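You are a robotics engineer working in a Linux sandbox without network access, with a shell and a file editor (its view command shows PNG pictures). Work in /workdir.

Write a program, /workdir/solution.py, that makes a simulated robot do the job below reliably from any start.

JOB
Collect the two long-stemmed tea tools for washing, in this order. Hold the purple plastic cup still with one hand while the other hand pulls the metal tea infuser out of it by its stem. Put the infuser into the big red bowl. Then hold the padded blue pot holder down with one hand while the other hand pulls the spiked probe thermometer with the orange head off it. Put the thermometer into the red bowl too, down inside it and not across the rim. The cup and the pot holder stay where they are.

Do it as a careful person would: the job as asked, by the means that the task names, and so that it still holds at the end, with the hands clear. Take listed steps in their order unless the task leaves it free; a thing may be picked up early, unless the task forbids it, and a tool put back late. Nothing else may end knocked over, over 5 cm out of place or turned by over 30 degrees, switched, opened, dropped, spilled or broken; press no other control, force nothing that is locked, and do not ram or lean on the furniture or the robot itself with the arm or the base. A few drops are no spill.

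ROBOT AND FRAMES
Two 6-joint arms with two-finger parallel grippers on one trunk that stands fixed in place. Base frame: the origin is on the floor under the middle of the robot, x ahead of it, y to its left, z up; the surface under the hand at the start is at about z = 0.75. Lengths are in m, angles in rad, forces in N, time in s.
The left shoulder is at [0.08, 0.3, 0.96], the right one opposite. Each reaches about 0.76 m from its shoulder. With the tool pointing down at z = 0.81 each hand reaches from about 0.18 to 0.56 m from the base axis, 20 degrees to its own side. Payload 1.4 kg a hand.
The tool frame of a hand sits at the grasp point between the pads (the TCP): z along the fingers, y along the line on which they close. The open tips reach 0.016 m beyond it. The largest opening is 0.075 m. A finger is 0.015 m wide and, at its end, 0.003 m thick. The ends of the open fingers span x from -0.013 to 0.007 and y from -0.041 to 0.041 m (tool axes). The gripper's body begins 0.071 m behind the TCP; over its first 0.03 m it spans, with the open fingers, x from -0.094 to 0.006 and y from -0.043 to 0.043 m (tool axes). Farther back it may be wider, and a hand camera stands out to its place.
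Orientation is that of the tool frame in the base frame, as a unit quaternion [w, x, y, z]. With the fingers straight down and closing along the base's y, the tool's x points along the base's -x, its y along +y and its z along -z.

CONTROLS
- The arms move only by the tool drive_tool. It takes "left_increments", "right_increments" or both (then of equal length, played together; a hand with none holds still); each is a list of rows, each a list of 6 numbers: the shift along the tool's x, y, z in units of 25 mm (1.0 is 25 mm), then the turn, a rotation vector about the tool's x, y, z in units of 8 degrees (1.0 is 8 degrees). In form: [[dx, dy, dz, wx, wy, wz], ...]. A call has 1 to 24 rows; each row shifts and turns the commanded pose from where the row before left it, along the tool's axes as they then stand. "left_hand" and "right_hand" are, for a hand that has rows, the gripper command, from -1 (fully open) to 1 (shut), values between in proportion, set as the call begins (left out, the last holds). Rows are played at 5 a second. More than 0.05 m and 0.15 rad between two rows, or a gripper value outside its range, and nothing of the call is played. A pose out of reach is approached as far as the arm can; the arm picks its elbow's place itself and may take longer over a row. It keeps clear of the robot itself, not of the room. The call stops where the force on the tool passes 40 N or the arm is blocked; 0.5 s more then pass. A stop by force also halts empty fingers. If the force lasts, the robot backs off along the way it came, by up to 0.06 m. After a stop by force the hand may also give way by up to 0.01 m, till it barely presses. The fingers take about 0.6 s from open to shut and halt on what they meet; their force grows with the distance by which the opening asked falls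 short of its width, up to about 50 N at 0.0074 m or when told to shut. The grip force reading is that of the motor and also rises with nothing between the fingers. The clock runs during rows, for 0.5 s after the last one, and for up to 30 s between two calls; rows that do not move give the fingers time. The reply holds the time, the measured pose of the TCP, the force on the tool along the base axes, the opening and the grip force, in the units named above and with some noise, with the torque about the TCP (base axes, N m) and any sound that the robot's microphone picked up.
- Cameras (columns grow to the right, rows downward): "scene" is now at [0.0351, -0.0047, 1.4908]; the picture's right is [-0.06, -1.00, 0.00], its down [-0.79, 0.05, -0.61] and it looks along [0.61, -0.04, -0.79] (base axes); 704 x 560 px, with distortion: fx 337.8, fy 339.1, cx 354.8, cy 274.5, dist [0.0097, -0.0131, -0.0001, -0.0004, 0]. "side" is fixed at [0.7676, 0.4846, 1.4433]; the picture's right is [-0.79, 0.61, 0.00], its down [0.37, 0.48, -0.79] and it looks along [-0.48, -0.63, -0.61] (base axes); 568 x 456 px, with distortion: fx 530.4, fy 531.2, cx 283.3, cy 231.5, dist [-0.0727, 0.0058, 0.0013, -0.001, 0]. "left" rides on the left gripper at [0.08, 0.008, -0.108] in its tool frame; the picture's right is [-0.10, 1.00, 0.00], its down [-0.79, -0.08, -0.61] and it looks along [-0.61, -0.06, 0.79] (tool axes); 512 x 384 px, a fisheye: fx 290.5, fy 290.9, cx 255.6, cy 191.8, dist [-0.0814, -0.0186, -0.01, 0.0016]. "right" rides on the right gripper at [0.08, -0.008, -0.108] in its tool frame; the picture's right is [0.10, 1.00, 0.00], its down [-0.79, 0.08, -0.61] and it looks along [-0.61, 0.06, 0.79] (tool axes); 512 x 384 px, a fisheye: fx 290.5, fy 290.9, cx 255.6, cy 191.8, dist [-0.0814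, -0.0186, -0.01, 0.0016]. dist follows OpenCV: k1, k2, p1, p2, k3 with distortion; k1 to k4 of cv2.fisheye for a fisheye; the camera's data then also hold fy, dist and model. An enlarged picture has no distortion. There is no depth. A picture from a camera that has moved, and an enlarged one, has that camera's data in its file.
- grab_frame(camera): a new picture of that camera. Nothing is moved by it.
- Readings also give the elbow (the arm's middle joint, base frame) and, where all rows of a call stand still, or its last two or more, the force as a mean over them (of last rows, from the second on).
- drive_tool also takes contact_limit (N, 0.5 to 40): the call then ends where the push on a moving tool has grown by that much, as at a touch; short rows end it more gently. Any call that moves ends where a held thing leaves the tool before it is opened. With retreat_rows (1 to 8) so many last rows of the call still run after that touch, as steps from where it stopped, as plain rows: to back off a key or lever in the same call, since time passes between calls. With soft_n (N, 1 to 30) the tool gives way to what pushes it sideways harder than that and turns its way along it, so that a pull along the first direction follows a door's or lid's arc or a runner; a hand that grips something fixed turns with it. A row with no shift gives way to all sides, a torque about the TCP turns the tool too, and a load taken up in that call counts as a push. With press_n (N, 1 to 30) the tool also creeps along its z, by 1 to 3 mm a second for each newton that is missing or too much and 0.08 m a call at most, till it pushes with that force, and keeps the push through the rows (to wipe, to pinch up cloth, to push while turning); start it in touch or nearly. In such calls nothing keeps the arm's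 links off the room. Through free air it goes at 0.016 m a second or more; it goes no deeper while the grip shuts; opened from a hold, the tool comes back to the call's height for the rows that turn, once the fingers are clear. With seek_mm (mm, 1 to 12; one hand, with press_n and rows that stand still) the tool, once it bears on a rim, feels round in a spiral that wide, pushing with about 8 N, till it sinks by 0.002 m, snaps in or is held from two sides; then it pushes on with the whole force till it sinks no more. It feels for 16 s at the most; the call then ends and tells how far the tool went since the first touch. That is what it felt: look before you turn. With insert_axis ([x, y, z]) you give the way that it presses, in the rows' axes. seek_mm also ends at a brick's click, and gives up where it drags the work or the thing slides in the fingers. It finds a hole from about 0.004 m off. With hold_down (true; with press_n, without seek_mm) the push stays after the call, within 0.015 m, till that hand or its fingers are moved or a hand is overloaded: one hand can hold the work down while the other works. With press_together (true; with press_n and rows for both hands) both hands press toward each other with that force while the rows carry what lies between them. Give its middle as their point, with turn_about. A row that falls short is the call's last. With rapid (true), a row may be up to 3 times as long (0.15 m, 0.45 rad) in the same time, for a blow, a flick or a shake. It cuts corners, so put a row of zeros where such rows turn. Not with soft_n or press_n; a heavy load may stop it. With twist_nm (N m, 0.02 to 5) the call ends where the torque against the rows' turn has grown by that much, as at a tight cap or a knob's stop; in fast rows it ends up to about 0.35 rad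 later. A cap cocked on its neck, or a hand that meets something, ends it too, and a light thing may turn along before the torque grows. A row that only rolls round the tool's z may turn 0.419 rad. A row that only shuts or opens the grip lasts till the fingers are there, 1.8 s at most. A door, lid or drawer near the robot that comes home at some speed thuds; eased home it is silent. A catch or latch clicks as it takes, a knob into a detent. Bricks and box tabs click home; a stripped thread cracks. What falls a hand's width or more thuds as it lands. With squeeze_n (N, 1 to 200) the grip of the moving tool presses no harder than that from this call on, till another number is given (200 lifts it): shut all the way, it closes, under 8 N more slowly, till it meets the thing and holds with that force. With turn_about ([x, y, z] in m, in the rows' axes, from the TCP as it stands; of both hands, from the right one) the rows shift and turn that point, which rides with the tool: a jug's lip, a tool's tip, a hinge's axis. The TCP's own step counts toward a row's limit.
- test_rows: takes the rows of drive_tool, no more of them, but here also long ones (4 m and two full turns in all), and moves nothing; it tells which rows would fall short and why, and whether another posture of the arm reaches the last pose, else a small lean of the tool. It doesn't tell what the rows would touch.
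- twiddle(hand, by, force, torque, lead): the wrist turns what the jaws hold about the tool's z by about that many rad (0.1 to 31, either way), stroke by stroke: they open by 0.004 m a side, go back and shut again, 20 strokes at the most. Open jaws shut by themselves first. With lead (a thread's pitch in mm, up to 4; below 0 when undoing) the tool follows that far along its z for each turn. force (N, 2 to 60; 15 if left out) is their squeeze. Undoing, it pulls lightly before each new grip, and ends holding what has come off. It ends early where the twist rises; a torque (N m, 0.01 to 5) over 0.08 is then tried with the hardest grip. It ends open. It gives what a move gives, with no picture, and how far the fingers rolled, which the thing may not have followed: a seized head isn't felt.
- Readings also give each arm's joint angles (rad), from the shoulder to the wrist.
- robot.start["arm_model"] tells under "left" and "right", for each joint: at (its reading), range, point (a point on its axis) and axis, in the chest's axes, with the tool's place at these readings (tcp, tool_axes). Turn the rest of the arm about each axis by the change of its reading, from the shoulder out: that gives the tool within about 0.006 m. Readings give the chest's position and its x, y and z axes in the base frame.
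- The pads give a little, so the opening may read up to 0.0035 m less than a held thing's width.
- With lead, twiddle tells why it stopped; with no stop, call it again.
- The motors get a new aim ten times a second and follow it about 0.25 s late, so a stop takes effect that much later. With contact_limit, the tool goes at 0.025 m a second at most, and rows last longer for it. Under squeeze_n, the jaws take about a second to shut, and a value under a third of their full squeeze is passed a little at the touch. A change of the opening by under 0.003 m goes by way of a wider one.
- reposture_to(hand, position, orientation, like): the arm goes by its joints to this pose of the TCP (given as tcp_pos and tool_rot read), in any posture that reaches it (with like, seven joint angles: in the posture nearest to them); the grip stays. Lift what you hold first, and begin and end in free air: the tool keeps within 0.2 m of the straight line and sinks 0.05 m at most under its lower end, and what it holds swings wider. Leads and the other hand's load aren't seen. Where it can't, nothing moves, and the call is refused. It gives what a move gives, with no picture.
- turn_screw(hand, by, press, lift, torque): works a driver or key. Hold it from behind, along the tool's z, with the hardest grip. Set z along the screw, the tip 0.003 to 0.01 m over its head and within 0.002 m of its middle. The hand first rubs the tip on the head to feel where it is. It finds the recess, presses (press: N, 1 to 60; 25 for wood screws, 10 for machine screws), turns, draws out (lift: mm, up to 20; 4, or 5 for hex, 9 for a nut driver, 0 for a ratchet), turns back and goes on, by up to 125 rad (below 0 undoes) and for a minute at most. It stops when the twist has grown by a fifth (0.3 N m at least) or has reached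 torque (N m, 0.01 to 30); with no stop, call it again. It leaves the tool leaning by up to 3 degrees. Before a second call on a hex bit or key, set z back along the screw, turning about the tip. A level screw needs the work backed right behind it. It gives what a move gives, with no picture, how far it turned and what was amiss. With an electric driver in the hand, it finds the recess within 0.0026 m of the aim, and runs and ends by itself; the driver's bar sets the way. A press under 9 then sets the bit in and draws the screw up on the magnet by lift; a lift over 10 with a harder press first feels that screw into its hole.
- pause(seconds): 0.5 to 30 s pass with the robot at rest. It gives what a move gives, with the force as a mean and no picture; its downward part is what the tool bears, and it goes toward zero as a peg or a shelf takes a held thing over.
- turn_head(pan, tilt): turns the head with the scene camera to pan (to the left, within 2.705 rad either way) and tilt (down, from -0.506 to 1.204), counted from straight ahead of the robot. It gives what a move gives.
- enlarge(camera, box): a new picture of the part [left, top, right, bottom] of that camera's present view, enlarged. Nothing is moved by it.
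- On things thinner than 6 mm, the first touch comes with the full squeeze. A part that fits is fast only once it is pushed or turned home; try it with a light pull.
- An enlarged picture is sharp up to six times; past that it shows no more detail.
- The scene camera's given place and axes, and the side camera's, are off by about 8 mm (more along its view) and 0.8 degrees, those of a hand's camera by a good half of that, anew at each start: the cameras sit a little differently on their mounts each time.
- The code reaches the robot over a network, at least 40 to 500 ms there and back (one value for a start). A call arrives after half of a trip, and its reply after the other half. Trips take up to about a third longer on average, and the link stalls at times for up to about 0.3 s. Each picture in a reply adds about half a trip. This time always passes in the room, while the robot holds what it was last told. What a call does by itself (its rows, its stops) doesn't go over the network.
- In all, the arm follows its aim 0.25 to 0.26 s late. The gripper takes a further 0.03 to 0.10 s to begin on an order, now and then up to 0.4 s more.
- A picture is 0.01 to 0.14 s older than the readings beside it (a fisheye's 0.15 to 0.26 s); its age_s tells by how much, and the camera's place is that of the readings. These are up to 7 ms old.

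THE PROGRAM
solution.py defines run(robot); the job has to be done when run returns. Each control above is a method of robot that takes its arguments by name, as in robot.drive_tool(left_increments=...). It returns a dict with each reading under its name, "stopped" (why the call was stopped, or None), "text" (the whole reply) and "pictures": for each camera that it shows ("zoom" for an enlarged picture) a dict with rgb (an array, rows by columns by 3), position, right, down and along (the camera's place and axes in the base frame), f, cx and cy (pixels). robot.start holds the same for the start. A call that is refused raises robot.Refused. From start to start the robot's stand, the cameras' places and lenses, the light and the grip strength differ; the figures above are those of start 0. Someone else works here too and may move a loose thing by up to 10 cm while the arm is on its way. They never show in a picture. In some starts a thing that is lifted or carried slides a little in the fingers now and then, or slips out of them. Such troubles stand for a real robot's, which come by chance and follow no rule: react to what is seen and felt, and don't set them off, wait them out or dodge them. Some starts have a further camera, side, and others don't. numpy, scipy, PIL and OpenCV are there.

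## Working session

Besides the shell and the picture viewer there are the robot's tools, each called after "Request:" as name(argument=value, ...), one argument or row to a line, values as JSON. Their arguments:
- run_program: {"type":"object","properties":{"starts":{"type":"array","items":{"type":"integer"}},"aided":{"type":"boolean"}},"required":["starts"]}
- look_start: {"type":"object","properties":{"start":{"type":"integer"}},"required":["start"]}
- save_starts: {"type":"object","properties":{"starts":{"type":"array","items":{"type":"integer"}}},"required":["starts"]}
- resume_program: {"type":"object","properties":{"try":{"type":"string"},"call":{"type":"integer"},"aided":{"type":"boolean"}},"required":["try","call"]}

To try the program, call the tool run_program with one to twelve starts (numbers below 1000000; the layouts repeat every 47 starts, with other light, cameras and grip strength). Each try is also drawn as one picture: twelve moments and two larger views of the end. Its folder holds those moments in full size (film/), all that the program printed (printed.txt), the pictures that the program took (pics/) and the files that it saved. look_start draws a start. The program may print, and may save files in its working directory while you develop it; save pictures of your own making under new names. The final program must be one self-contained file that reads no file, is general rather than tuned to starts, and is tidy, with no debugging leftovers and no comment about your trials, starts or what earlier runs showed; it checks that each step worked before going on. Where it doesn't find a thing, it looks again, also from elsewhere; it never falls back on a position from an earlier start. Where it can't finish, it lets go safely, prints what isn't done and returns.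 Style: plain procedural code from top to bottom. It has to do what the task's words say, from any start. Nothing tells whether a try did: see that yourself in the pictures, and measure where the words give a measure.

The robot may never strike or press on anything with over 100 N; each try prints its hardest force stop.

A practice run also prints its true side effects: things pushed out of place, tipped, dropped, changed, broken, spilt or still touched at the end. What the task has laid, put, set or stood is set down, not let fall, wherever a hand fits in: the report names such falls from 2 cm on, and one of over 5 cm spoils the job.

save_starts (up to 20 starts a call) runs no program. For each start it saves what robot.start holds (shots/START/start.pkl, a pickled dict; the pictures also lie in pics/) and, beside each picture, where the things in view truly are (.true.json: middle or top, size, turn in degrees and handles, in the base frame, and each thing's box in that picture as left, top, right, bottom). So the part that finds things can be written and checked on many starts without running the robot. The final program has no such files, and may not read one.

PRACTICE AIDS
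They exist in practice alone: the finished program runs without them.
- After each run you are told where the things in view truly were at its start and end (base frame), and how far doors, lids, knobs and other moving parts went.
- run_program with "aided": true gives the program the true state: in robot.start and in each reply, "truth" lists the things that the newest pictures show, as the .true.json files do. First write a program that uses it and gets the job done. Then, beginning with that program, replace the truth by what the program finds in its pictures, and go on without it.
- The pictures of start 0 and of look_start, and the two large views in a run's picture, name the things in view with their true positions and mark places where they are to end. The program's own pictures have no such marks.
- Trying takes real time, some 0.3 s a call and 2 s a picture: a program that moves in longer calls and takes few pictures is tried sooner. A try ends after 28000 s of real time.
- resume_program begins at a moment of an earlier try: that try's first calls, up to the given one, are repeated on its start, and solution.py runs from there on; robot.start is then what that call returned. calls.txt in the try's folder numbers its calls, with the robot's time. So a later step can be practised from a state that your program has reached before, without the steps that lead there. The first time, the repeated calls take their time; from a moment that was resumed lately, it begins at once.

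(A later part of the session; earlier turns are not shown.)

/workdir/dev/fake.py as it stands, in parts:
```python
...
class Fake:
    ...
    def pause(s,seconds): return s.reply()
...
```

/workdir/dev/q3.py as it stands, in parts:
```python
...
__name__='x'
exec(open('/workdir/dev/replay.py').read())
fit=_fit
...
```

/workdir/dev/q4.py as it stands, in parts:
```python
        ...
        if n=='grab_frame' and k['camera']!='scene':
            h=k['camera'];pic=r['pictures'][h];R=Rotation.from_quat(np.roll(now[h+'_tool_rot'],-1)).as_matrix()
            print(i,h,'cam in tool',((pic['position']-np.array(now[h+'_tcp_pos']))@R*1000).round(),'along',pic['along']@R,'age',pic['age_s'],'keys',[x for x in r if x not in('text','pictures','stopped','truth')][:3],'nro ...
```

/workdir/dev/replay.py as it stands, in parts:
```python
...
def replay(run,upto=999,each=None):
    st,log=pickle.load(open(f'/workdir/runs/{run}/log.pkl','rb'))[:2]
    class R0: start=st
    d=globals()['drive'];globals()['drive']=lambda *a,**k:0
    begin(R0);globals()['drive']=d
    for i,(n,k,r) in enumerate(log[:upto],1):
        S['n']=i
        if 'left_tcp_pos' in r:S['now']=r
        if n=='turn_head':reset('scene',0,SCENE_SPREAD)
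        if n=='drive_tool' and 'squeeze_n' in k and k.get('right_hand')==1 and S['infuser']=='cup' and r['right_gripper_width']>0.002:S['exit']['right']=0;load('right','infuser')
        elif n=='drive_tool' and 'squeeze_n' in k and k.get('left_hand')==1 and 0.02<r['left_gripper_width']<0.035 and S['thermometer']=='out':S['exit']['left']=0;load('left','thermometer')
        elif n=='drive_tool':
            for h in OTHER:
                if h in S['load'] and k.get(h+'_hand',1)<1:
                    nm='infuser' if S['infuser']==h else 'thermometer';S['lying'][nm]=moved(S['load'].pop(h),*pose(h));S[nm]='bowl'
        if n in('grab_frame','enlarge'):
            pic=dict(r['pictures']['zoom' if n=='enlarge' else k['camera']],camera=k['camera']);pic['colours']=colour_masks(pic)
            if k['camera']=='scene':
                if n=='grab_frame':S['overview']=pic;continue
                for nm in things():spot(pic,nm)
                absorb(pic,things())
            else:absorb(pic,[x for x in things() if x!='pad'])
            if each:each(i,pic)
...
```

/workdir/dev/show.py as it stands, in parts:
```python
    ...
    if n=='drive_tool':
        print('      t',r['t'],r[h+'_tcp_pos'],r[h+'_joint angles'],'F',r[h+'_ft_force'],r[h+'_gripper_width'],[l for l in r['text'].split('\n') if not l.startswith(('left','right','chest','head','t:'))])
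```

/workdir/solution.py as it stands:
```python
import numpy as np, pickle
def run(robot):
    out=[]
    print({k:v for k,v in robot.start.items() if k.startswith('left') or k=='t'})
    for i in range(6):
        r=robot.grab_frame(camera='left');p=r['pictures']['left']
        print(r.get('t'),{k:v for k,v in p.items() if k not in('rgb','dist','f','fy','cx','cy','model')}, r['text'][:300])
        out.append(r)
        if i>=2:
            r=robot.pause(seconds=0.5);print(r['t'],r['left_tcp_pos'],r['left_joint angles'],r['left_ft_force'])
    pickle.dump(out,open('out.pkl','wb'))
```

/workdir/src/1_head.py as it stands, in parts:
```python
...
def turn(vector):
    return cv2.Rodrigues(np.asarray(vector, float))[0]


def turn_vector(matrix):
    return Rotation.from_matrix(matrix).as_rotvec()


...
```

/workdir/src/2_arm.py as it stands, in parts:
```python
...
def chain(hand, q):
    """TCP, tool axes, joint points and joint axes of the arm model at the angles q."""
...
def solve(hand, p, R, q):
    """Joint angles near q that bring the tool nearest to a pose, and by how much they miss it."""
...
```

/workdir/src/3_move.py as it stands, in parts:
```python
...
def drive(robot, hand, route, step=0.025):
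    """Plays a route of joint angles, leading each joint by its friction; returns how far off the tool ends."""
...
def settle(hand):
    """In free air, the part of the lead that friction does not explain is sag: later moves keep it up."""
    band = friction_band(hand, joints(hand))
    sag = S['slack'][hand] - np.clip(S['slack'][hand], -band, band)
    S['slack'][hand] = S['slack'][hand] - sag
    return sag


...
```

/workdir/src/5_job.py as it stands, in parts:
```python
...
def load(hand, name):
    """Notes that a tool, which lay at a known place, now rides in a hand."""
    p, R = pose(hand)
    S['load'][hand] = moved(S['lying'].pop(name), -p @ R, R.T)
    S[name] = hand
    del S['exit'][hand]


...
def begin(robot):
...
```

View /workdir/dev/m.png

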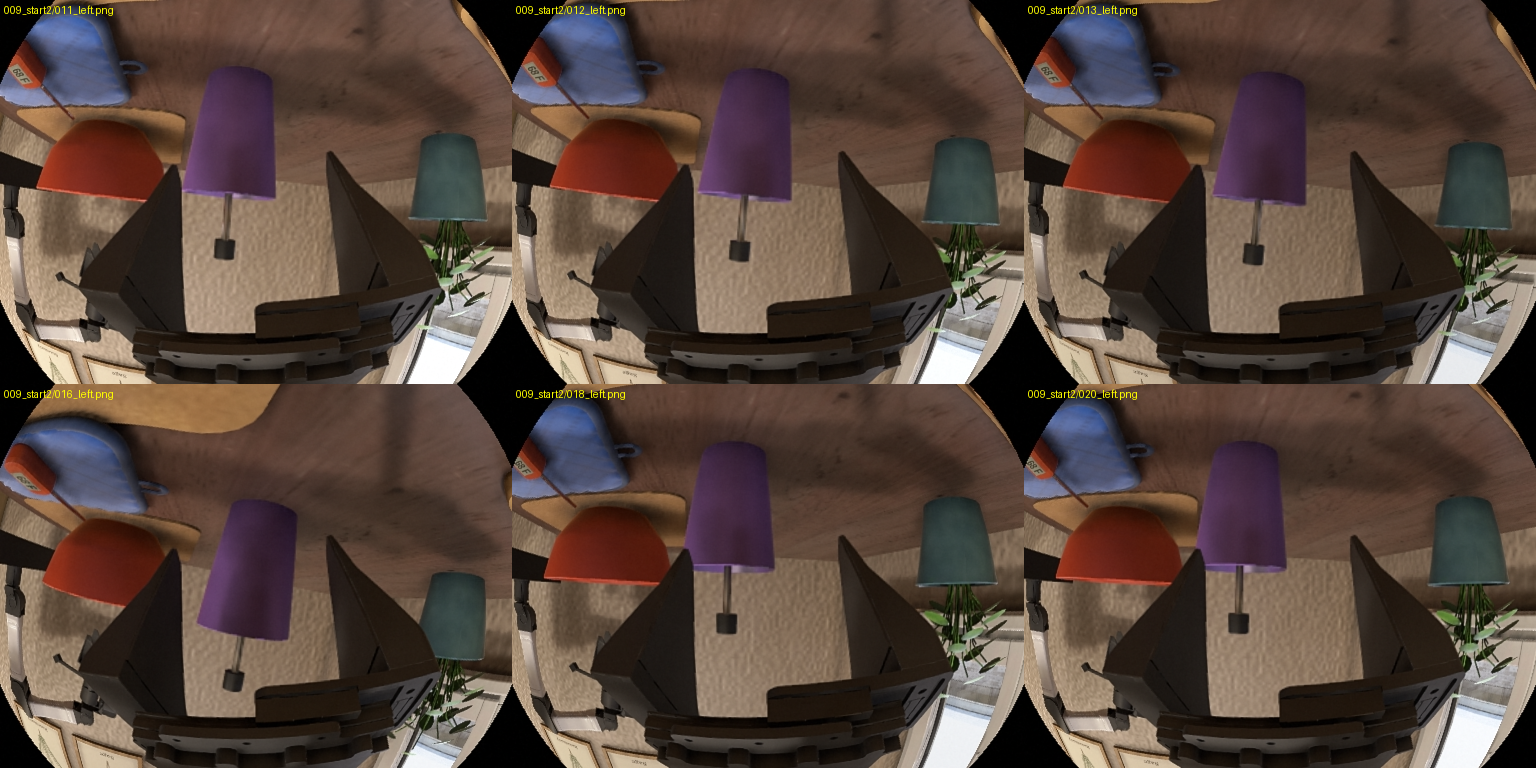

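```bash
cd /workdir && cat > dev/c1.py <<'EOF'
import sys;A=sys.argv[1:];sys.argv=sys.argv[:1]
__name__='x'
exec(open('/workdir/dev/replay.py').read())
def rot(qq):return Rotation.from_quat(np.roll(qq,-1)).as_matrix()
def ik(h,p,R,q):
    q=q.copy()
    for it in range(200):
        a,B,pts,ax=chain(h,q);J=np.vstack([np.cross(ax,a-pts).T,0.2*ax.T]);e=np.r_[p-a,0.2*turn_vector(R@B.T)]
        q=q+np.insert(0.5*np.linalg.solve(J.T@J+2e-4*np.eye(6),J.T@e),2,0)
    return q,np.linalg.norm(e),np.linalg.svd(J)[1][-1]
for run in A:
    st,log=pickle.load(open(f'runs/{run}/log.pkl','rb'))[:2];print(run);replay(run,0)
    cmd={h:[np.array(st[h+'_tcp_pos']),rot(st[h+'_tool_rot'])] for h in OTHER}
    for i,(n,k,r) in enumerate(log,1):
        if n!='drive_tool':continue
        for h in OTHER:
            rows=k.get(h+'_increments')
            if rows is None:continue
            p,R=cmd[h]
            for row in rows:
                row=np.array(row);p=p+R@row[:3]*0.025;R=R@turn(row[3:]*np.radians(8))
            m,M=np.array(r[h+'_tcp_pos']),rot(r[h+'_tool_rot'])
            if r['stopped']:p,R=m,M
            cmd[h]=p,R;q=np.array(r[h+'_joint angles']);c,C,pts,ax=chain(h,q)
            qa,miss,sv=ik(h,p+c-m,R@M.T@C,q)
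            extra=[l for l in r['text'].split('\n') if not l.startswith(('left','right','chest','head','t:','stops'))]
            print(i,h[0],'q',q[JOINTS].round(2),'chain-read',((c-m)*1000).round(1),'cmd-read',((p-m)*1000).round(),np.degrees(turn_vector(R@M.T)).round(1),'aim q3 %.2f miss %.1f sv %.3f'%(qa[3],miss*1000,sv),r.get(h+" joints allow a turn about the tool's z of"),extra[:1] if extra else '')
EOF
python3 dev/c1.py 008_start2 008_start1 008_start0 | cut -c1-330
```

```text
008_start2
1 l q [-0.24 -0.01  1.74  1.15  1.51 -0.24] chain-read [ 0.4 -0.   0. ] cmd-read [0. 1. 3.] [-0.  -0.6 -0.2] aim q3 1.74 miss 0.0 sv 0.091 [1.92, -2.443] 
2 r q [-0.24 -0.    1.74  1.15  1.51 -0.24] chain-read [-0.2 -0.   0.2] cmd-read [-1. -0.  2.] [ 0.3 -0.7  0.2] aim q3 1.75 miss 0.0 sv 0.091 [2.443, -1.92] 
6 l q [-0.24 -0.01  1.75  1.15  1.51 -0.24] chain-read [ 0.2 -0.2  0.3] cmd-read [0. 1. 3.] [-0.  -0.6 -0.2] aim q3 1.74 miss 0.0 sv 0.091 [1.92, -2.443] 
7 l q [-0.06  1.17  0.41  1.14  0.74 -1.19] chain-read [ 0.2 -0.9  0.2] cmd-read [ -1.  -3. -11.] [-0.4  1.5 -0.3] aim q3 0.37 miss 0.0 sv 0.008 [0.873, 0.0] 
9 l q [-0.22 -0.03  1.67  1.06  1.48 -0.28] chain-read [ 0.4  0.1 -0.4] cmd-read [2. 3. 1.] [ 0.1 -1.4  0.3] aim q3 1.68 miss 0.0 sv 0.083 [1.745, -2.443] 
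13 l q [-0.22 -0.03  1.68  1.04  1.48 -0.28] chain-read [ 0.   0.1 -0.1] cmd-read [-0.  3.  3.] [ 0.  -1.   0.2] aim q3 1.68 miss 0.0 sv 0.084 [1.745, -2.443] 
14 l q [-0.06  1.09  0.39  1.15  0.7  -1.46] chain-read [-0.1 -0.3 -0.5] cmd-read [-3. -3. -8.] [-0.6  1.3 -0.8] aim q3 0.37 miss 0.0 sv 0.007 [0.524, 0.0] 
16 l q [-0.06  1.11  0.5   1.16  0.7  -1.46] chain-read [-0.2 -0.9 -0.2] cmd-read [0. 0. 0.] [0. 0. 0.] aim q3 0.50 miss 0.0 sv 0.015 [0.524, 0.0] ['stopped in row 2 (left hand): the force on the tool passed its limit at 40 N (the readings are from after the stop); the commanded pose is now the measured one']
17 l q [-0.26 -0.16  1.73  0.98  1.49 -0.27] chain-read [ 0.2 -0.1  0.2] cmd-read [ -1.   1. -10.] [-0.2  5.5  0.4] aim q3 1.67 miss 0.0 sv 0.084 [1.745, -2.443] 
21 l q [-0.26 -0.16  1.74  0.98  1.49 -0.27] chain-read [0.  0.  0.2] cmd-read [ 0.  2. -7.] [-0.   5.   0.4] aim q3 1.67 miss 0.0 sv 0.084 [1.745, -2.443] 
22 l q [-0.08  1.    0.46  1.12  0.73 -1.49] chain-read [-0.1 -0.4  0.3] cmd-read [ -8.  -3. -45.] [-0.6  6.7 -0.7] aim q3 0.41 miss 0.0 sv 0.010 [0.524, 0.0] 
24 l q [-0.09  1.18  0.52  1.16  0.62 -1.52] chain-read [-0.1  0.1 -0.5] cmd-read [0. 0. 0.] [0. 0. 0.] aim q3 0.52 miss 0.0 sv 0.015 [0.524, 0.0] ['stopped in row 4 (left hand): the force on the tool passed its limit at 40 N (the readings are from after the stop); the commanded pose is now the measured one']
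25 l q [-0.26 -0.18  1.75  0.98  1.5  -0.29] chain-read [ 0.1 -0.2 -0.2] cmd-read [ -1.   1. -11.] [-0.6  6.1  0.7] aim q3 1.69 miss 0.0 sv 0.085 [1.745, -2.443] 
29 r q [-0.25 -0.01  1.74  1.15  1.51 -0.24] chain-read [ 0.1 -0.4  0.3] cmd-read [-0.  0.  2.] [ 0.3 -0.7  0.2] aim q3 1.74 miss 0.0 sv 0.091 [2.443, -1.92] 
008_start1
1 l q [-0.24 -0.01  1.74  1.16  1.51 -0.24] chain-read [ 0.2 -0.1 -0.1] cmd-read [ 0.  0. -0.] [-0.2 -0.4 -0.1] aim q3 1.75 miss 0.0 sv 0.091 [1.92, -2.443] 
2 r q [-0.24 -0.01  1.75  1.15  1.51 -0.23] chain-read [-0.2 -0.3 -0. ] cmd-read [-1. -1.  3.] [ 0.2 -0.7 -0.1] aim q3 1.75 miss 0.0 sv 0.091 [2.443, -1.92] 
6 l q [-0.24 -0.01  1.74  1.16  1.51 -0.24] chain-read [ 0.2 -0.3  0.2] cmd-read [ 1.  0. -0.] [-0.1 -0.5 -0.2] aim q3 1.75 miss 0.0 sv 0.091 [1.92, -2.443] 
7 l q [-0.08  1.23  0.35  1.19  0.75 -1.19] chain-read [0.  0.5 0.4] cmd-read [-2. -3. -5.] [-0.3  0.4 -0.5] aim q3 0.39 miss 0.0 sv 0.009 [0.873, 0.0] 
9 l q [-0.07  1.44  0.4   1.05  0.52 -1.27] chain-read [0.2 0.3 0.5] cmd-read [-2. -4. -5.] [-0.5  0.2 -0.4] aim q3 0.45 miss 0.0 sv 0.011 [0.698, 0.0] 
11 r q [-0.24 -0.01  1.75  1.15  1.51 -0.23] chain-read [0.1 0.  0.5] cmd-read [-0. -1.  3.] [ 0.2 -0.7  0.1] aim q3 1.75 miss 0.0 sv 0.091 [2.443, -1.92] 
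12 r q [ 0.64  0.63  1.03  0.78  1.55 -0.03] chain-read [0.  0.1 0.2] cmd-read [ 2.  3. -4.] [ 0.3 -0.1 -0.6] aim q3 1.03 miss 0.0 sv 0.047 [2.094, -2.094] 
14 r q [ 0.48  1.15  0.48  0.5   1.01 -0.35] chain-read [ 0.3 -0.1  1.2] cmd-read [ 1. -1. -1.] [-0.1  0.1  0.3] aim q3 0.44 miss 0.0 sv 0.013 [0.0, -1.571] 
16 r q [ 0.51  1.34  0.56 -0.29  0.96 -0.08] chain-read [-0.1  0.3 -0.1] cmd-read [ -1.  -1. -17.] [-0.7  1.   0.4] aim q3 0.57 miss 0.0 sv 0.029 [0.175, -1.92] 
18 r q [ 0.52  1.46  0.56 -0.39  0.95 -0.08] chain-read [0.3 0.1 0.3] cmd-read [-3.  1. -6.] [0.  0.7 0.3] aim q3 0.57 miss 0.0 sv 0.030 [0.175, -1.92] 
20 r q [ 0.52  1.46  0.6  -0.42  0.95 -0.09] chain-read [ 0.2 -0.   0.2] cmd-read [-1.  2. 13.] [ 0.8 -1.4  0. ] aim q3 0.63 miss 0.0 sv 0.035 [0.349, -1.92] 
21 r q [ 0.52  1.44  0.61 -0.44  0.95 -0.09] chain-read [0.2 0.1 0.8] cmd-read [-1.  2. 13.] [ 0.4 -1.4 -0.1] aim q3 0.65 miss 0.0 sv 0.037 [0.349, -1.92] 
22 r q [ 0.52  1.44  0.61 -0.44  0.95 -0.09] chain-read [ 0.3 -0.   0.6] cmd-read [-1.  2. 13.] [ 0.6 -1.2 -0.1] aim q3 0.65 miss 0.0 sv 0.037 [0.349, -1.92] 
23 l q [-0.02  1.36  0.61  0.78  0.51 -1.13] chain-read [-0.2 -0.7 -0.3] cmd-read [ 3. -3. 11.] [-0.6 -1.2 -0.3] aim q3 0.61 miss 0.0 sv 0.019 [0.873, -0.175] 
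24 l q [-0.02  1.35  0.58  0.78  0.51 -1.12] chain-read [ 0.5  0.4 -0. ] cmd-read [ 2. -1.  9.] [-0.5 -0.8 -0.3] aim q3 0.56 miss 0.0 sv 0.017 [0.873, -0.175] 
26 l q [ 0.03  1.38  0.51  0.74  0.52 -1.04] chain-read [ 0.4 -0.2  0.4] cmd-read [-1. -1. -7.] [0.3 1.  0.2] aim q3 0.48 miss 0.0 sv 0.013 [1.047, 0.0] 
27 l q [ 0.03  1.41  0.51  0.75  0.54 -1.03] chain-read [ 0.   0.3 -0.3] cmd-read [2. 2. 4.] [ 0.2 -0.5  0.2] aim q3 0.50 miss 0.0 sv 0.015 [1.047, 0.0] 
28 l q [ 0.03  1.39  0.48  0.77  0.54 -1.04] chain-read [ 0.4  0.  -0. ] cmd-read [ 2. -2.  5.] [-0.1 -1.  -0.2] aim q3 0.51 miss 0.0 sv 0.015 [0.873, 0.0] 
29 l q [ 0.03  1.38  0.5   0.75  0.54 -1.04] chain-read [ 0.2  0.7 -0.6] cmd-read [-0. -1. -0.] [-0.1 -0.2 -0.2] aim q3 0.50 miss 0.0 sv 0.014 [0.873, 0.0] 
31 r q [ 0.52  1.48  0.54 -0.4   0.96 -0.09] chain-read [-0.4  0.6 -0.5] cmd-read [-0. -2. -6.] [-0.4  0.8 -0.2] aim q3 0.55 miss 0.0 sv 0.028 [0.175, -1.92] 
32 r q [ 0.52  1.5   0.52 -0.4   0.96 -0.08] chain-read [ 0.4 -0.3 -0.2] cmd-read [-2. -2. -7.] [-0.7  1.2 -0. ] aim q3 0.54 miss 0.0 sv 0.028 [0.175, -1.92] 
34 r q [ 0.52  1.32  0.4  -0.1   0.97 -0.09] chain-read [-0.1 -0.1  0.6] cmd-read [-2.  2.  9.] [ 0.6 -0.6  0.2] aim q3 0.38 miss 0.0 sv 0.012 [0.0, -1.92] 
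35 r q [ 0.52  1.36  0.39 -0.12  0.97 -0.08] chain-read [ 0.5 -0.2  0.5] cmd-read [-0.  1.  7.] [ 0.6 -0.8  0.3] aim q3 0.39 miss 0.0 sv 0.013 [0.0, -1.92] 
36 r q [ 0.52  1.34  0.43 -0.14  0.96 -0.08] chain-read [ 1.  -0.8 -0.2] cmd-read [-1.  2. 21.] [ 1.3 -2.2  0.4] aim q3 0.43 miss 0.0 sv 0.016 [0.0, -1.92] 
37 l q [ 0.03  1.37  0.5   0.75  0.53 -1.04] chain-read [ 0.2 -0.2 -0.2] cmd-read [ 0. -1. -0.] [ 0.  -0.3 -0.1] aim q3 0.51 miss 0.0 sv 0.015 [0.873, 0.0] 
38 l q [-0.06  1.35  0.52  0.93  0.5  -1.21] chain-read [ 0.  -0.5  0.1] cmd-read [1. 2. 6.] [-0.3 -0.8 -0.2] aim q3 0.51 miss 0.0 sv 0.014 [0.698, 0.0] 
39 l q [-0.24  0.    1.75  1.13  1.5  -0.27] chain-read [-0.  -0.3  0.4] cmd-read [-2.  1.  1.] [0.2 0.2 0.8] aim q3 1.75 miss 0.0 sv 0.091 [1.745, -2.443] 
43 r q [ 0.53  1.03  0.32  0.78  1.31 -0.05] chain-read [0.4 0.  1.3] cmd-read [ -72.  -93. -100.] [-27.1  23.7 -10.5] aim q3 0.39 miss 0.0 sv 0.010 [2.094, -1.92] 
47 r q [ 0.52  0.84  0.62  0.64  1.3  -0.04] chain-read [ 0.2 -0.2  0.5] cmd-read [ -65.  -85. -108.] [-28.   24.6 -10.6] aim q3 0.40 miss 0.0 sv 0.011 [2.094, -1.92] 
51 r q [ 0.52  0.84  0.62  0.64  1.3  -0.05] chain-read [ 0.2 -0.2  0.8] cmd-read [ -65.  -85. -107.] [-27.7  24.6 -10.6] aim q3 0.42 miss 0.0 sv 0.012 [2.094, -1.92] ['heard: thud, thud']
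008_start0
1 l q [-0.25 -0.01  1.74  1.15  1.51 -0.24] chain-read [0.1 0.2 0. ] cmd-read [ 1. -0.  1.] [-0.3 -0.7 -0.3] aim q3 1.75 miss 0.0 sv 0.091 [1.92, -2.443] 
2 r q [-0.25 -0.01  1.74  1.15  1.51 -0.24] chain-read [ 0.2 -0.   0.1] cmd-read [-0.  0.  2.] [ 0.1 -0.4  0.3] aim q3 1.74 miss 0.0 sv 0.091 [2.443, -1.92] 
6 l q [-0.25 -0.01  1.75  1.15  1.51 -0.24] chain-read [ 0.   0.1 -0.3] cmd-read [ 1. -0.  1.] [-0.3 -0.7 -0.3] aim q3 1.75 miss 0.0 sv 0.091 [1.92, -2.443] 
7 l q [ 0.11  1.16  0.44  1.15  0.76 -1.15] chain-read [ 0.   0.1 -0.3] cmd-read [-0. -2. -7.] [-0.4  0.7 -0.3] aim q3 0.41 miss 0.0 sv 0.010 [0.873, 0.0] 
9 l q [ 0.1   1.17  0.81  0.73  0.47 -1.19] chain-read [ 0.2  0.3 -0. ] cmd-read [ 3.  2. 16.] [-0.6 -1.9 -0.2] aim q3 0.82 miss 0.0 sv 0.026 [0.873, -0.524] 
11 l q [-0.24 -0.02  1.77  1.15  1.5  -0.26] chain-read [-0.2  0.3  0. ] cmd-read [-4.  0.  1.] [0.1 0.2 0.3] aim q3 1.77 miss 0.0 sv 0.093 [1.92, -2.443] 
15 l q [-0.24 -0.02  1.77  1.15  1.5  -0.26] chain-read [-0.4  0.1 -0.3] cmd-read [-4.  0.  1.] [0.2 0.1 0.2] aim q3 1.78 miss 0.0 sv 0.093 [1.92, -2.443] 
16 l q [ 0.13  1.15  0.5   1.13  0.77 -1.17] chain-read [0.6 0.6 0.8] cmd-read [ 2. -3.  4.] [-0.5 -0.7 -0.5] aim q3 0.47 miss 0.0 sv 0.014 [0.873, 0.0] 
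18 l q [ 0.09  1.28  0.58  0.97  0.46 -1.29] chain-read [-0.1 -0.2 -0.3] cmd-read [-1.  1. -6.] [-0.8  0.4  0. ] aim q3 0.60 miss 0.0 sv 0.017 [0.698, -0.175] 
20 r q [-0.25 -0.01  1.75  1.15  1.51 -0.24] chain-read [ 0.4 -0.1  0.2] cmd-read [1. 1. 2.] [ 0.1 -0.6  0.2] aim q3 1.75 miss 0.0 sv 0.091 [2.443, -1.92] 
21 r q [ 0.56  0.21  1.63  0.61  1.55 -0.02] chain-read [0.3 0.1 0.8] cmd-read [4. 2. 0.] [ 0.2 -0.5 -0.3] aim q3 1.62 miss 0.0 sv 0.072 [2.094, -2.094] 
23 r q [ 0.28  0.96  0.77  0.74  0.7  -0.82] chain-read [ 0.3 -0.3  0.2] cmd-read [ 1.  0. -4.] [0.3 0.5 0.4] aim q3 0.74 miss 0.0 sv 0.028 [0.524, -1.222] 
25 r q [ 0.36  1.07  0.99 -0.08  0.55 -0.42] chain-read [ 0.4 -0.   0.3] cmd-read [ -3.   2. -10.] [0.1 1.3 0.6] aim q3 0.99 miss 0.0 sv 0.041 [2.443, -1.571] 
27 l q [-0.25 -0.02  1.77  1.1   1.49 -0.23] chain-read [-0.1  0.1 -0. ] cmd-read [-2.  1.  2.] [ 0.2 -0.1  0.7] aim q3 1.77 miss 0.0 sv 0.091 [1.92, -2.443] 
28 r q [-0.24  0.01  1.73  1.15  1.52 -0.3 ] chain-read [0.3 0.4 0.2] cmd-read [-3. -1. -0.] [-0.   0.2 -0.6] aim q3 1.73 miss 0.0 sv 0.091 [2.443, -1.745] 
29 r q [-0.25  0.01  1.73  1.15  1.52 -0.3 ] chain-read [-0.1  0.1  0. ] cmd-read [-2. -1.  0.] [-0.   0.1 -0.4] aim q3 1.74 miss 0.0 sv 0.091 [2.443, -1.745] 
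33 l q [-0.25 -0.02  1.77  1.1   1.49 -0.23] chain-read [-0.2  0.4 -0.4] cmd-read [-1.  1.  2.] [ 0.1 -0.1  0.6] aim q3 1.77 miss 0.0 sv 0.091 [1.92, -2.443] 
34 l q [ 0.09  1.13  0.46  1.14  0.73 -1.32] chain-read [-0.2 -0.7  0.1] cmd-read [-1. -4. -4.] [-0.3  0.3 -0.6] aim q3 0.45 miss 0.0 sv 0.012 [0.698, 0.0] 
36 l q [ 0.09  1.35  0.42  1.04  0.45 -1.36] chain-read [ 0.2  0.6 -0.1] cmd-read [ -3.  -1. -10.] [-0.4  1.4 -0.2] aim q3 0.38 miss 0.0 sv 0.007 [0.698, 0.0] 
38 r q [-0.25  0.01  1.73  1.15  1.52 -0.3 ] chain-read [0.1 0.5 0. ] cmd-read [-2. -1.  0.] [-0.   0.1 -0.3] aim q3 1.74 miss 0.0 sv 0.091 [2.443, -1.745] 
39 r q [ 0.56  0.22  1.63  0.59  1.56 -0.08] chain-read [ 0.4 -0.   0.1] cmd-read [ 4.  1. -0.] [-0.1 -0.1 -0.4] aim q3 1.62 miss 0.0 sv 0.072 [2.094, -1.92] 
41 r q [ 0.27  1.15  0.41  1.    0.66 -0.93] chain-read [-0.1  0.1  0.5] cmd-read [ 1. -1.  0.] [ 0.4 -0.1  0.2] aim q3 0.40 miss 0.0 sv 0.009 [0.0, -1.047] 
43 r q [ 0.36  1.07  1.01 -0.1   0.54 -0.42] chain-read [0.  0.1 0.9] cmd-read [-4.  1. -8.] [0.1 1.  0.8] aim q3 1.01 miss 0.0 sv 0.041 [2.443, -1.571] 
45 l q [-0.25 -0.05  1.78  1.06  1.48 -0.22] chain-read [0.5 0.1 0. ] cmd-read [-2.  1.  1.] [ 0.1 -0.4  0.5] aim q3 1.79 miss 0.0 sv 0.090 [1.92, -2.443] 
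46 r q [-0.25  0.01  1.74  1.13  1.5  -0.32] chain-read [ 0.1 -0.3  0.1] cmd-read [-3. -2.  1.] [-0.3  0.5 -0.7] aim q3 1.74 miss 0.0 sv 0.091 [2.443, -1.745] 
47 r q [-0.25  0.01  1.74  1.13  1.5  -0.32] chain-read [ 0.2 -0.3  0.1] cmd-read [-3. -2.  1.] [-0.3  0.5 -0.7] aim q3 1.74 miss 0.0 sv 0.091 [2.443, -1.745] 
51 r q [-0.25  0.01  1.74  1.14  1.51 -0.32] chain-read [ 0.1  0.1 -0.2] cmd-read [-2. -2.  1.] [-0.1  0.1 -0.5] aim q3 1.74 miss 0.0 sv 0.091 [2.443, -1.745] 
```

```bash
cd /workdir && python3 - <<'EOF'
import pickle,numpy as np
np.set_printoptions(suppress=True,linewidth=200,precision=2)
st,log=pickle.load(open('runs/008_start1/log.pkl','rb'))[:2]
for i in (43,47):
    n,k,r=log[i-1];print(i,np.array(k['right_increments']));print(r['text']);print(r['stopped'])
EOF
grep -n "" runs/008_start1/printed.txt | tail -22 | cut -c1-250
```

```text
43 [[-0.71  0.03 -0.1   0.1   0.17  0.16]
 [-1.05  0.02 -0.15  0.06 -0.1  -0.03]
 [-0.95  0.04 -0.17  0.05 -0.07 -0.01]
 [-0.94  0.06 -0.19  0.05 -0.07 -0.01]
 [ 0.22 -0.11 -0.32  0.31  0.54  0.33]
 [ 0.26 -0.09 -0.38  0.31  0.55  0.3 ]
 [ 0.3  -0.08 -0.44  0.31  0.57  0.28]
 [ 0.35 -0.08 -0.49  0.31  0.58  0.25]
 [ 0.4  -0.08 -0.54  0.31  0.59  0.22]
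 [ 0.45 -0.09 -0.59  0.31  0.6   0.19]
 [ 0.51 -0.11 -0.64  0.31  0.61  0.17]
 [ 0.57 -0.13 -0.67  0.31  0.61  0.14]
 [ 0.63 -0.15 -0.7   0.31  0.62  0.11]
 [ 0.7  -0.18 -0.72  0.31  0.62  0.08]
 [ 0.76 -0.21 -0.74  0.32  0.62  0.05]
 [ 0.82 -0.25 -0.74  0.32  0.63  0.02]
 [ 0.49  0.02  1.5  -0.02  0.41  0.01]
 [ 0.27  0.01  0.88 -0.01  0.21  0.01]
 [ 0.28  0.01  0.87 -0.01  0.21  0.01]
 [ 0.3   0.01  0.87 -0.01  0.21  0.01]
 [ 0.    0.    0.    0.    0.    0.  ]
 [ 0.    0.    0.    0.    0.    0.  ]]
t: 93.2
left_tcp_pos: [0.3453, 0.3704, 0.9954]
left_tool_rot: [0.134, 0.018, 0.991, 0.0]
left_ft_force: [2.8, 1.2, 1.1]
left_ft_torque: [0.0, -0.03, -0.03]
left_gripper_width: 0.075
left_grip_force: 0.1
left_joint angles: [-0.241, 0.003, 0.0, 1.749, 1.129, 1.504, -0.267]
left_elbow: [0.0799, 0.3051, 1.224]
right_tcp_pos: [0.5965, 0.0651, 1.0414]
right_tool_rot: [0.435, -0.312, 0.814, 0.225]
right_ft_force: [1.1, 0.9, -1.2]
right_ft_torque: [0.0, 0.04, 0.08]
right_gripper_width: 0.0048
right_grip_force: 36.8
right_joint angles: [0.534, 1.035, 0.0, 0.319, 0.785, 1.307, -0.054]
right_elbow: [0.2727, -0.1741, 1.095]
right hand out of reach, approached as far as the arm can: row 11 (row 11: the arm is stretched; short by 0.008 m and 0.052 rad)
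right joints allow a turn about the tool's z of: [2.094, -1.92]
chest position: [0.0001, -0.0001, 0.9601]
chest axes: [[1.0, 0.0, 0.0], [0.0, 1.0, 0.0], [0.0, 0.0, 1.0]]
head pan, tilt: [-0.002, 0.922]
None
47 [[-1.01  0.24 -0.39 -0.27 -0.75 -0.09]
 [-1.05  0.24 -0.27 -0.27 -0.75 -0.09]
 [-1.07  0.23 -0.15 -0.27 -0.75 -0.09]
 [-1.08  0.22 -0.03 -0.27 -0.75 -0.09]
 [-1.08  0.2   0.09 -0.27 -0.75 -0.09]
 [ 0.87 -0.2  -0.07  0.24  0.6   0.13]
 [ 0.86 -0.2  -0.07  0.24  0.6   0.11]
 [ 0.86 -0.21 -0.06  0.24  0.6   0.09]
 [ 0.86 -0.21 -0.06  0.24  0.6   0.07]
 [ 0.85 -0.21 -0.06  0.24  0.61  0.04]
 [ 0.85 -0.22 -0.05  0.25  0.61  0.02]
 [ 0.    0.    0.    0.    0.    0.  ]
 [ 0.    0.    0.    0.    0.    0.  ]]
t: 101.4
left_tcp_pos: [0.345, 0.3704, 0.9953]
left_tool_rot: [0.134, 0.017, 0.991, 0.0]
left_ft_force: [3.1, 0.7, 1.3]
left_mean force: [2.49, 0.18, 0.89]
left_ft_torque: [-0.02, -0.04, -0.04]
left_gripper_width: 0.075
left_grip_force: 0.0
left_joint angles: [-0.241, 0.003, 0.0, 1.749, 1.129, 1.504, -0.267]
left_elbow: [0.0799, 0.3051, 1.224]
right_tcp_pos: [0.5888, 0.0536, 1.0644]
right_tool_rot: [0.451, -0.305, 0.807, 0.231]
right_ft_force: [0.1, 0.1, 0.4]
right_mean force: [-1.18, -0.59, -0.05]
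right_ft_torque: [0.05, -0.02, -0.03]
right_gripper_width: 0.0048
right_grip_force: 36.8
right_joint angles: [0.522, 0.843, 0.0, 0.621, 0.637, 1.3, -0.044]
right_elbow: [0.2479, -0.1919, 1.136]
right joints allow a turn about the tool's z of: [2.094, -1.92]
chest position: [0.0001, -0.0001, 0.9601]
chest axes: [[1.0, 0.0, 0.0], [0.0, 1.0, 0.0], [0.0, 0.0, 1.0]]
head pan, tilt: [-0.002, 0.922]
None
9:   [17] right dtcp [1.0, -1.0, 3.0] {'cup': [0, 0, 0]} [(9, {'cup': 0.6})] 1 
10:   [18-18] straight right [0.654 0.145 0.869] err [-0.2  0.6 -5.1] [-0.3 -0.   0.3] room 0.019 gap 0.053
11:   [19] right dtcp [3.0, -4.0, 0.0] {'cup': [-1, 0, 0]} [(10, {'cup': 0.5})] 1 
12:   [20-21] straight right [0.653 0.146 0.862] err [ 0.5 -0.3  1. ] [ 0.3 -0.1  0.1] room 0.018 gap 0.054
13:   [23-24] straight left [0.646 0.191 0.807] err [2.2 2.1 2.3] [ 0.  -0.8  0.3] room 0.014 gap 0.034
14:   [25] left dtcp [-1.0, -1.0, -1.0] {'cup': [0, 0, 0], 'bowl': [-1, 0, 0]} [(10, {'cup': 0.3, 'bowl': 0.4})] 1 
15:   [26-28] straight left [0.653 0.164 0.807] err [ 1.1 -0.3  5.6] [ 0.1 -0.1 -0. ] room 0.018 gap 0.010
16:cup width 0.0653
17:   [30] right dtcp [-1.0, 1.0, 0.0] {'cup': [3, 1, 0]} [(7, {'cup': 0.4})] 1 
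18:   [31-31] straight right [0.656 0.147 0.862] err [-0.  -0.3 -2.1] [ 0.2 -0.4 -0.3] room 0.015 gap 0.008
19:stem width 0.0048
20:TROUBLE the right hand did not get where it was sent
21:   [42] scene dtcp  {'cup': [14, -16, 0], 'bowl': [2, 2, 0], 'pad': [0, 2, 0], 'head': [11, -9, 0]} [(35, {'cup': 0.4, 'bowl': 0.9, 'pad': 0.4, 'head': 0.3})] 1 
22:STEP at call 42 right out t 86.0
23:lay [31.584 25.532  0.    -1.515] 0.17
24:TROUBLE the right arm was held up
25:   [46] scene dtcp  {'cup': [-1, 1, 0], 'bowl': [0, 1, 0], 'pad': [0, 0, 0], 'head': [11, -10, -1]} [(34, {'cup': 0.6, 'bowl': 1.0, 'pad': 0.3, 'head': 0.4})] 1 
26:STEP at call 46 right out t 94.5
27:lay [31.584 25.532  0.    -1.515] 0.17
28:TROUBLE the right arm was held up
29:   [50] scene dtcp  {'cup': [-1, 1, 0], 'bowl': [0, 1, 0], 'pad': [0, 1, 0], 'head': [11, -10, -1]} [(34, {'cup': 0.5, 'bowl': 0.8, 'pad': 0.2, 'head': 0.4})] 1 
30:cpu 21.835490349 est {'cup': [0.6565, 0.1564, 0.7508, 0.2056], 'bowl': [0.495, -0.0459, 0.7539, 0.7074], 'pad': [0.4612, 0.1744, 0.7512, 1.564], 'head': [0.474, 0.2203, 0.7614, 4.7018]}
```

```bash
cd /workdir && cat src/[0-9]_*.py > solution.py && cat >> solution.py <<'EOF'

def run(robot):
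    np.set_printoptions(suppress=True, linewidth=200, precision=3)
    begin(robot)
    h='left'
    for q2,q4,q5,q6 in ((0.9,1.14,0.75,-1.2),(1.0,0.8,0.5,-1.1),(1.2,-0.2,0.96,0),(1.0,0.4,1.0,-0.3),(0.9,0.8,1.5,0),(0.8,1.35,1.5,-1.4)):
        print('---',q4,q5)
        for q3 in (0.9,0.7,0.6,0.54,0.48,0.43,0.38,0.33):
            q=np.array([-0.2,q2+0.5*(0.5-q3),0,q3,q4+0.5*(0.5-q3),q5,q6])
            try:
                drive(robot,h,[q],0.02)
            except Trouble as t:
                print(q3,'STOP',str(t)[:80]);break
            short=[l for l in S['now']['text'].split('\n') if 'reach' in l]
            rs=[S['now']]+[robot.pause(seconds=s) for s in (0.5,0.53,0.57)]
            Q=np.array([r[h+'_joint angles'] for r in rs])[:,JOINTS];F=np.array([r[h+'_ft_force'] for r in rs]);P=np.array([r[h+'_tcp_pos'] for r in rs])
            a,B,pts,ax=chain(h,q);J=np.vstack([np.cross(ax,a-pts).T,0.2*ax.T])
            print(q3,'sv %.3f'%np.linalg.svd(J)[1][-1],'q3',Q[:,2],'ptpQ',np.ptp(Q,axis=0)[1:4],'ptpP',np.ptp(P,axis=0)*1000,'|F|',np.linalg.norm(F,axis=1).round(),short,[r['stopped'][:20] for r in rs if r['stopped']])
            if short or any(r['stopped'] for r in rs):
                S['now']=rs[-1];S['slack'][h]=np.zeros(7);break
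        try:
            drive(robot,h,[np.array([-0.2,0.6,0,1.0,0.6,q5,q6])],0.02);settle(h)
        except Trouble as t: print('STOP back')
EOF
```

```text
(no output)
```

Request:
run_program(
  starts=[2],
  aided=true,
)

```text
start 2: the program ran to its end; ended at 188 s after 141 calls; force stops 6, the hardest at 40 N; side effects: none; picture: runs/010_start2/film.png
truly, at the start (base frame, m): purple plastic cup middle [0.61, 0.15, 0.798], turned -90.0 degrees; tea infuser middle [0.61, 0.15, 0.824], turned -90.0 degrees; popcorn bowl top [0.45, -0.05, 0.76], turned -90.0 degrees; pot holder middle [0.43, 0.169, 0.758], turned -90.0 degrees; probe thermometer middle [0.43, 0.156, 0.77], turned -90.0 degrees; popcorn bowl middle [0.45, -0.05, 0.805], turned -90.0 degrees; cork placemat middle [0.43, 0.45, 0.752], turned -90.0 degrees; cork placemat middle [0.43, -0.15, 0.752], turned -90.0 degrees; slice of bread middle [0.729, 0.386, 0.771]; bread board middle [0.73, 0.445, 0.757], turned -90.0 degrees; slice of bread middle [0.729, 0.504, 0.771]
truly, at the end (base frame, m): purple plastic cup middle [0.61, 0.15, 0.798], turned -90.0 degrees; tea infuser middle [0.61, 0.15, 0.824], turned -90.0 degrees; popcorn bowl top [0.45, -0.05, 0.76], turned -90.0 degrees; pot holder middle [0.43, 0.169, 0.758], turned -90.0 degrees; probe thermometer middle [0.43, 0.156, 0.77], turned -90.0 degrees; popcorn bowl middle [0.45, -0.05, 0.805], turned -90.0 degrees; slice of bread middle [0.729, 0.504, 0.771]; cork placemat middle [0.43, -0.15, 0.752], turned -90.0 degrees; slice of bread middle [0.729, 0.386, 0.771]; bread board middle [0.73, 0.445, 0.757], turned -90.0 degrees; cork placemat middle [0.43, 0.45, 0.752], turned -90.0 degrees
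.3 0.2 1.9] |F| [14. 16. 16. 15.] [] []
0.54 STOP the left arm was stopped: stopped in row 3 (left hand): the force on the tool pa
--- 0.4 1.0
0.9 sv 0.042 q3 [0.906 0.906 0.906 0.906] ptpQ [0. 0. 0.] ptpP [0.1 0.2 0.2] |F| [9. 9. 8. 7.] [] []
0.7 sv 0.031 q3 [0.728 0.724 0.724 0.723] ptpQ [0.    0.005 0.   ] ptpP [0.4 0.1 2. ] |F| [12. 11. 11. 11.] [] []
0.6 sv 0.024 q3 [0.627 0.625 0.625 0.625] ptpQ [0.    0.002 0.   ] ptpP [0.3 0.1 0.5] |F| [13. 12. 12. 11.] [] []
0.54 sv 0.021 q3 [0.585 0.585 0.583 0.583] ptpQ [0.001 0.002 0.   ] ptpP [0.  0.1 0.1] |F| [11. 11. 12. 11.] [] []
0.48 sv 0.017 q3 [0.552 0.552 0.552 0.55 ] ptpQ [0.    0.002 0.   ] ptpP [0.1 0.1 0.2] |F| [12. 11. 12. 12.] [] []
0.43 sv 0.013 q3 [0.522 0.52  0.52  0.52 ] ptpQ [0.    0.002 0.   ] ptpP [0.  0.  0.1] |F| [5. 5. 7. 6.] [] []
0.38 STOP the left arm was stopped: stopped in row 3 (left hand): the force on the tool pa
--- 0.8 1.5
0.9 sv 0.040 q3 [0.901 0.901 0.901 0.901] ptpQ [0. 0. 0.] ptpP [0.1 0.1 0.2] |F| [9. 9. 7. 7.] [] []
0.7 sv 0.029 q3 [0.724 0.721 0.719 0.719] ptpQ [0.    0.005 0.   ] ptpP [0.1 0.7 2. ] |F| [16.  7.  8.  8.] [] []
0.6 sv 0.023 q3 [0.618 0.611 0.609 0.609] ptpQ [0.    0.009 0.   ] ptpP [0.4 0.  2.9] |F| [12. 12. 12. 12.] [] []
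0.54 sv 0.020 q3 [0.545 0.545 0.543 0.543] ptpQ [0.    0.002 0.   ] ptpP [0.1 0.1 0.2] |F| [11. 10. 12. 11.] [] []
0.48 sv 0.016 q3 [0.497 0.497 0.497 0.497] ptpQ [0. 0. 0.] ptpP [0.  0.  0.2] |F| [4. 4. 4. 3.] [] []
0.43 sv 0.013 q3 [0.525 0.525 0.525 0.525] ptpQ [0.001 0.    0.002] ptpP [0.  0.  0.3] |F| [36. 35. 35. 35.] [] []
0.38 STOP the left arm was stopped: stopped in row 2 (left hand): the force on the tool pa
--- 1.35 1.5
0.9 sv 0.040 q3 [0.902 0.902 0.902 0.901] ptpQ [0.    0.001 0.   ] ptpP [0.1 0.  0.3] |F| [4. 2. 4. 3.] [] []
0.7 sv 0.029 q3 [0.707 0.707 0.705 0.705] ptpQ [0.    0.002 0.   ] ptpP [0.  0.1 0.1] |F| [11.  8.  9.  9.] [] []
0.6 sv 0.023 q3 [0.644 0.642 0.642 0.642] ptpQ [0.    0.002 0.   ] ptpP [0.  0.1 0. ] |F| [8. 8. 9. 8.] [] []
0.54 sv 0.019 q3 [0.565 0.564 0.564 0.564] ptpQ [0.    0.001 0.   ] ptpP [0.1 0.1 0.3] |F| [10. 10.  9.  9.] [] []
0.48 sv 0.016 q3 [0.518 0.517 0.517 0.517] ptpQ [0.    0.001 0.   ] ptpP [0.2 0.1 0.1] |F| [12. 12. 11. 12.] [] []
0.43 sv 0.013 q3 [0.494 0.48  0.48  0.48 ] ptpQ [0.008 0.014 0.004] ptpP [1.1 0.6 0.7] |F| [14.  1.  1.  1.] [] []
0.38 sv 0.009 q3 [0.501 0.492 0.497 0.497] ptpQ [0.032 0.009 0.01 ] ptpP [ 5.5  0.6 16. ] |F| [35. 12. 12. 11.] [] ['stopped (left hand):']
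```

```bash
cd /workdir && cat runs/010_start2/printed.txt | cut -c1-260 | head -32
```

```text
--- 1.14 0.75
0.9 sv 0.035 q3 [0.888 0.888 0.888 0.888] ptpQ [0. 0. 0.] ptpP [0.1 0.1 0.1] |F| [8. 8. 7. 8.] [] []
0.7 sv 0.026 q3 [0.705 0.705 0.705 0.705] ptpQ [0. 0. 0.] ptpP [0.2 0.2 0.2] |F| [11. 11. 11. 11.] [] []
0.6 sv 0.021 q3 [0.614 0.614 0.613 0.611] ptpQ [0.002 0.003 0.002] ptpP [0.2 0.3 0.1] |F| [13. 12. 11.  9.] [] []
0.54 sv 0.017 q3 [0.545 0.543 0.538 0.536] ptpQ [0.004 0.009 0.003] ptpP [0.2 0.1 0.8] |F| [11. 10.  5.  4.] [] []
0.48 sv 0.014 q3 [0.492 0.503 0.503 0.503] ptpQ [0.007 0.011 0.011] ptpP [2.3 0.2 8.2] |F| [11. 19. 19. 20.] [] []
0.43 STOP the left arm was stopped: stopped in row 2 (left hand): the force on the tool pa
--- 0.8 0.5
0.9 sv 0.030 q3 [0.909 0.909 0.909 0.909] ptpQ [0. 0. 0.] ptpP [0.1 0.  0.1] |F| [6. 6. 5. 5.] [] []
0.7 sv 0.023 q3 [0.717 0.717 0.716 0.716] ptpQ [0.002 0.001 0.   ] ptpP [0.2 0.1 0.1] |F| [12. 13. 13. 12.] [] []
0.6 sv 0.019 q3 [0.609 0.602 0.602 0.602] ptpQ [0.    0.007 0.002] ptpP [0.4 0.1 2.3] |F| [13. 11. 11. 10.] [] []
0.54 sv 0.016 q3 [0.531 0.522 0.522 0.522] ptpQ [0.001 0.009 0.   ] ptpP [0.5 0.1 2.6] |F| [13. 13. 12. 12.] [] []
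0.48 sv 0.013 q3 [0.494 0.494 0.494 0.494] ptpQ [0. 0. 0.] ptpP [0.  0.  0.3] |F| [1. 2. 1. 1.] [] []
0.43 STOP the left arm was stopped: stopped in row 3 (left hand): the force on the tool pa
--- -0.2 0.96
0.9 sv 0.052 q3 [0.881 0.881 0.881 0.881] ptpQ [0. 0. 0.] ptpP [0.1 0.  0.1] |F| [7. 7. 7. 7.] [] []
0.7 sv 0.038 q3 [0.714 0.712 0.712 0.712] ptpQ [0.    0.002 0.   ] ptpP [0.2 0.  0.7] |F| [12. 13. 13. 12.] [] []
0.6 sv 0.031 q3 [0.581 0.565 0.565 0.564] ptpQ [0.005 0.017 0.009] ptpP [0.3 0.2 1.9] |F| [14. 16. 16. 15.] [] []
0.54 STOP the left arm was stopped: stopped in row 3 (left hand): the force on the tool pa
--- 0.4 1.0
0.9 sv 0.042 q3 [0.906 0.906 0.906 0.906] ptpQ [0. 0. 0.] ptpP [0.1 0.2 0.2] |F| [9. 9. 8. 7.] [] []
0.7 sv 0.031 q3 [0.728 0.724 0.724 0.723] ptpQ [0.    0.005 0.   ] ptpP [0.4 0.1 2. ] |F| [12. 11. 11. 11.] [] []
0.6 sv 0.024 q3 [0.627 0.625 0.625 0.625] ptpQ [0.    0.002 0.   ] ptpP [0.3 0.1 0.5] |F| [13. 12. 12. 11.] [] []
0.54 sv 0.021 q3 [0.585 0.585 0.583 0.583] ptpQ [0.001 0.002 0.   ] ptpP [0.  0.1 0.1] |F| [11. 11. 12. 11.] [] []
0.48 sv 0.017 q3 [0.552 0.552 0.552 0.55 ] ptpQ [0.    0.002 0.   ] ptpP [0.1 0.1 0.2] |F| [12. 11. 12. 12.] [] []
0.43 sv 0.013 q3 [0.522 0.52  0.52  0.52 ] ptpQ [0.    0.002 0.   ] ptpP [0.  0.  0.1] |F| [5. 5. 7. 6.] [] []
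0.38 STOP the left arm was stopped: stopped in row 3 (left hand): the force on the tool pa
--- 0.8 1.5
0.9 sv 0.040 q3 [0.901 0.901 0.901 0.901] ptpQ [0. 0. 0.] ptpP [0.1 0.1 0.2] |F| [9. 9. 7. 7.] [] []
0.7 sv 0.029 q3 [0.724 0.721 0.719 0.719] ptpQ [0.    0.005 0.   ] ptpP [0.1 0.7 2. ] |F| [16.  7.  8.  8.] [] []
0.6 sv 0.023 q3 [0.618 0.611 0.609 0.609] ptpQ [0.    0.009 0.   ] ptpP [0.4 0.  2.9] |F| [12. 12. 12. 12.] [] []
0.54 sv 0.020 q3 [0.545 0.545 0.543 0.543] ptpQ [0.    0.002 0.   ] ptpP [0.1 0.1 0.2] |F| [11. 10. 12. 11.] [] []
```

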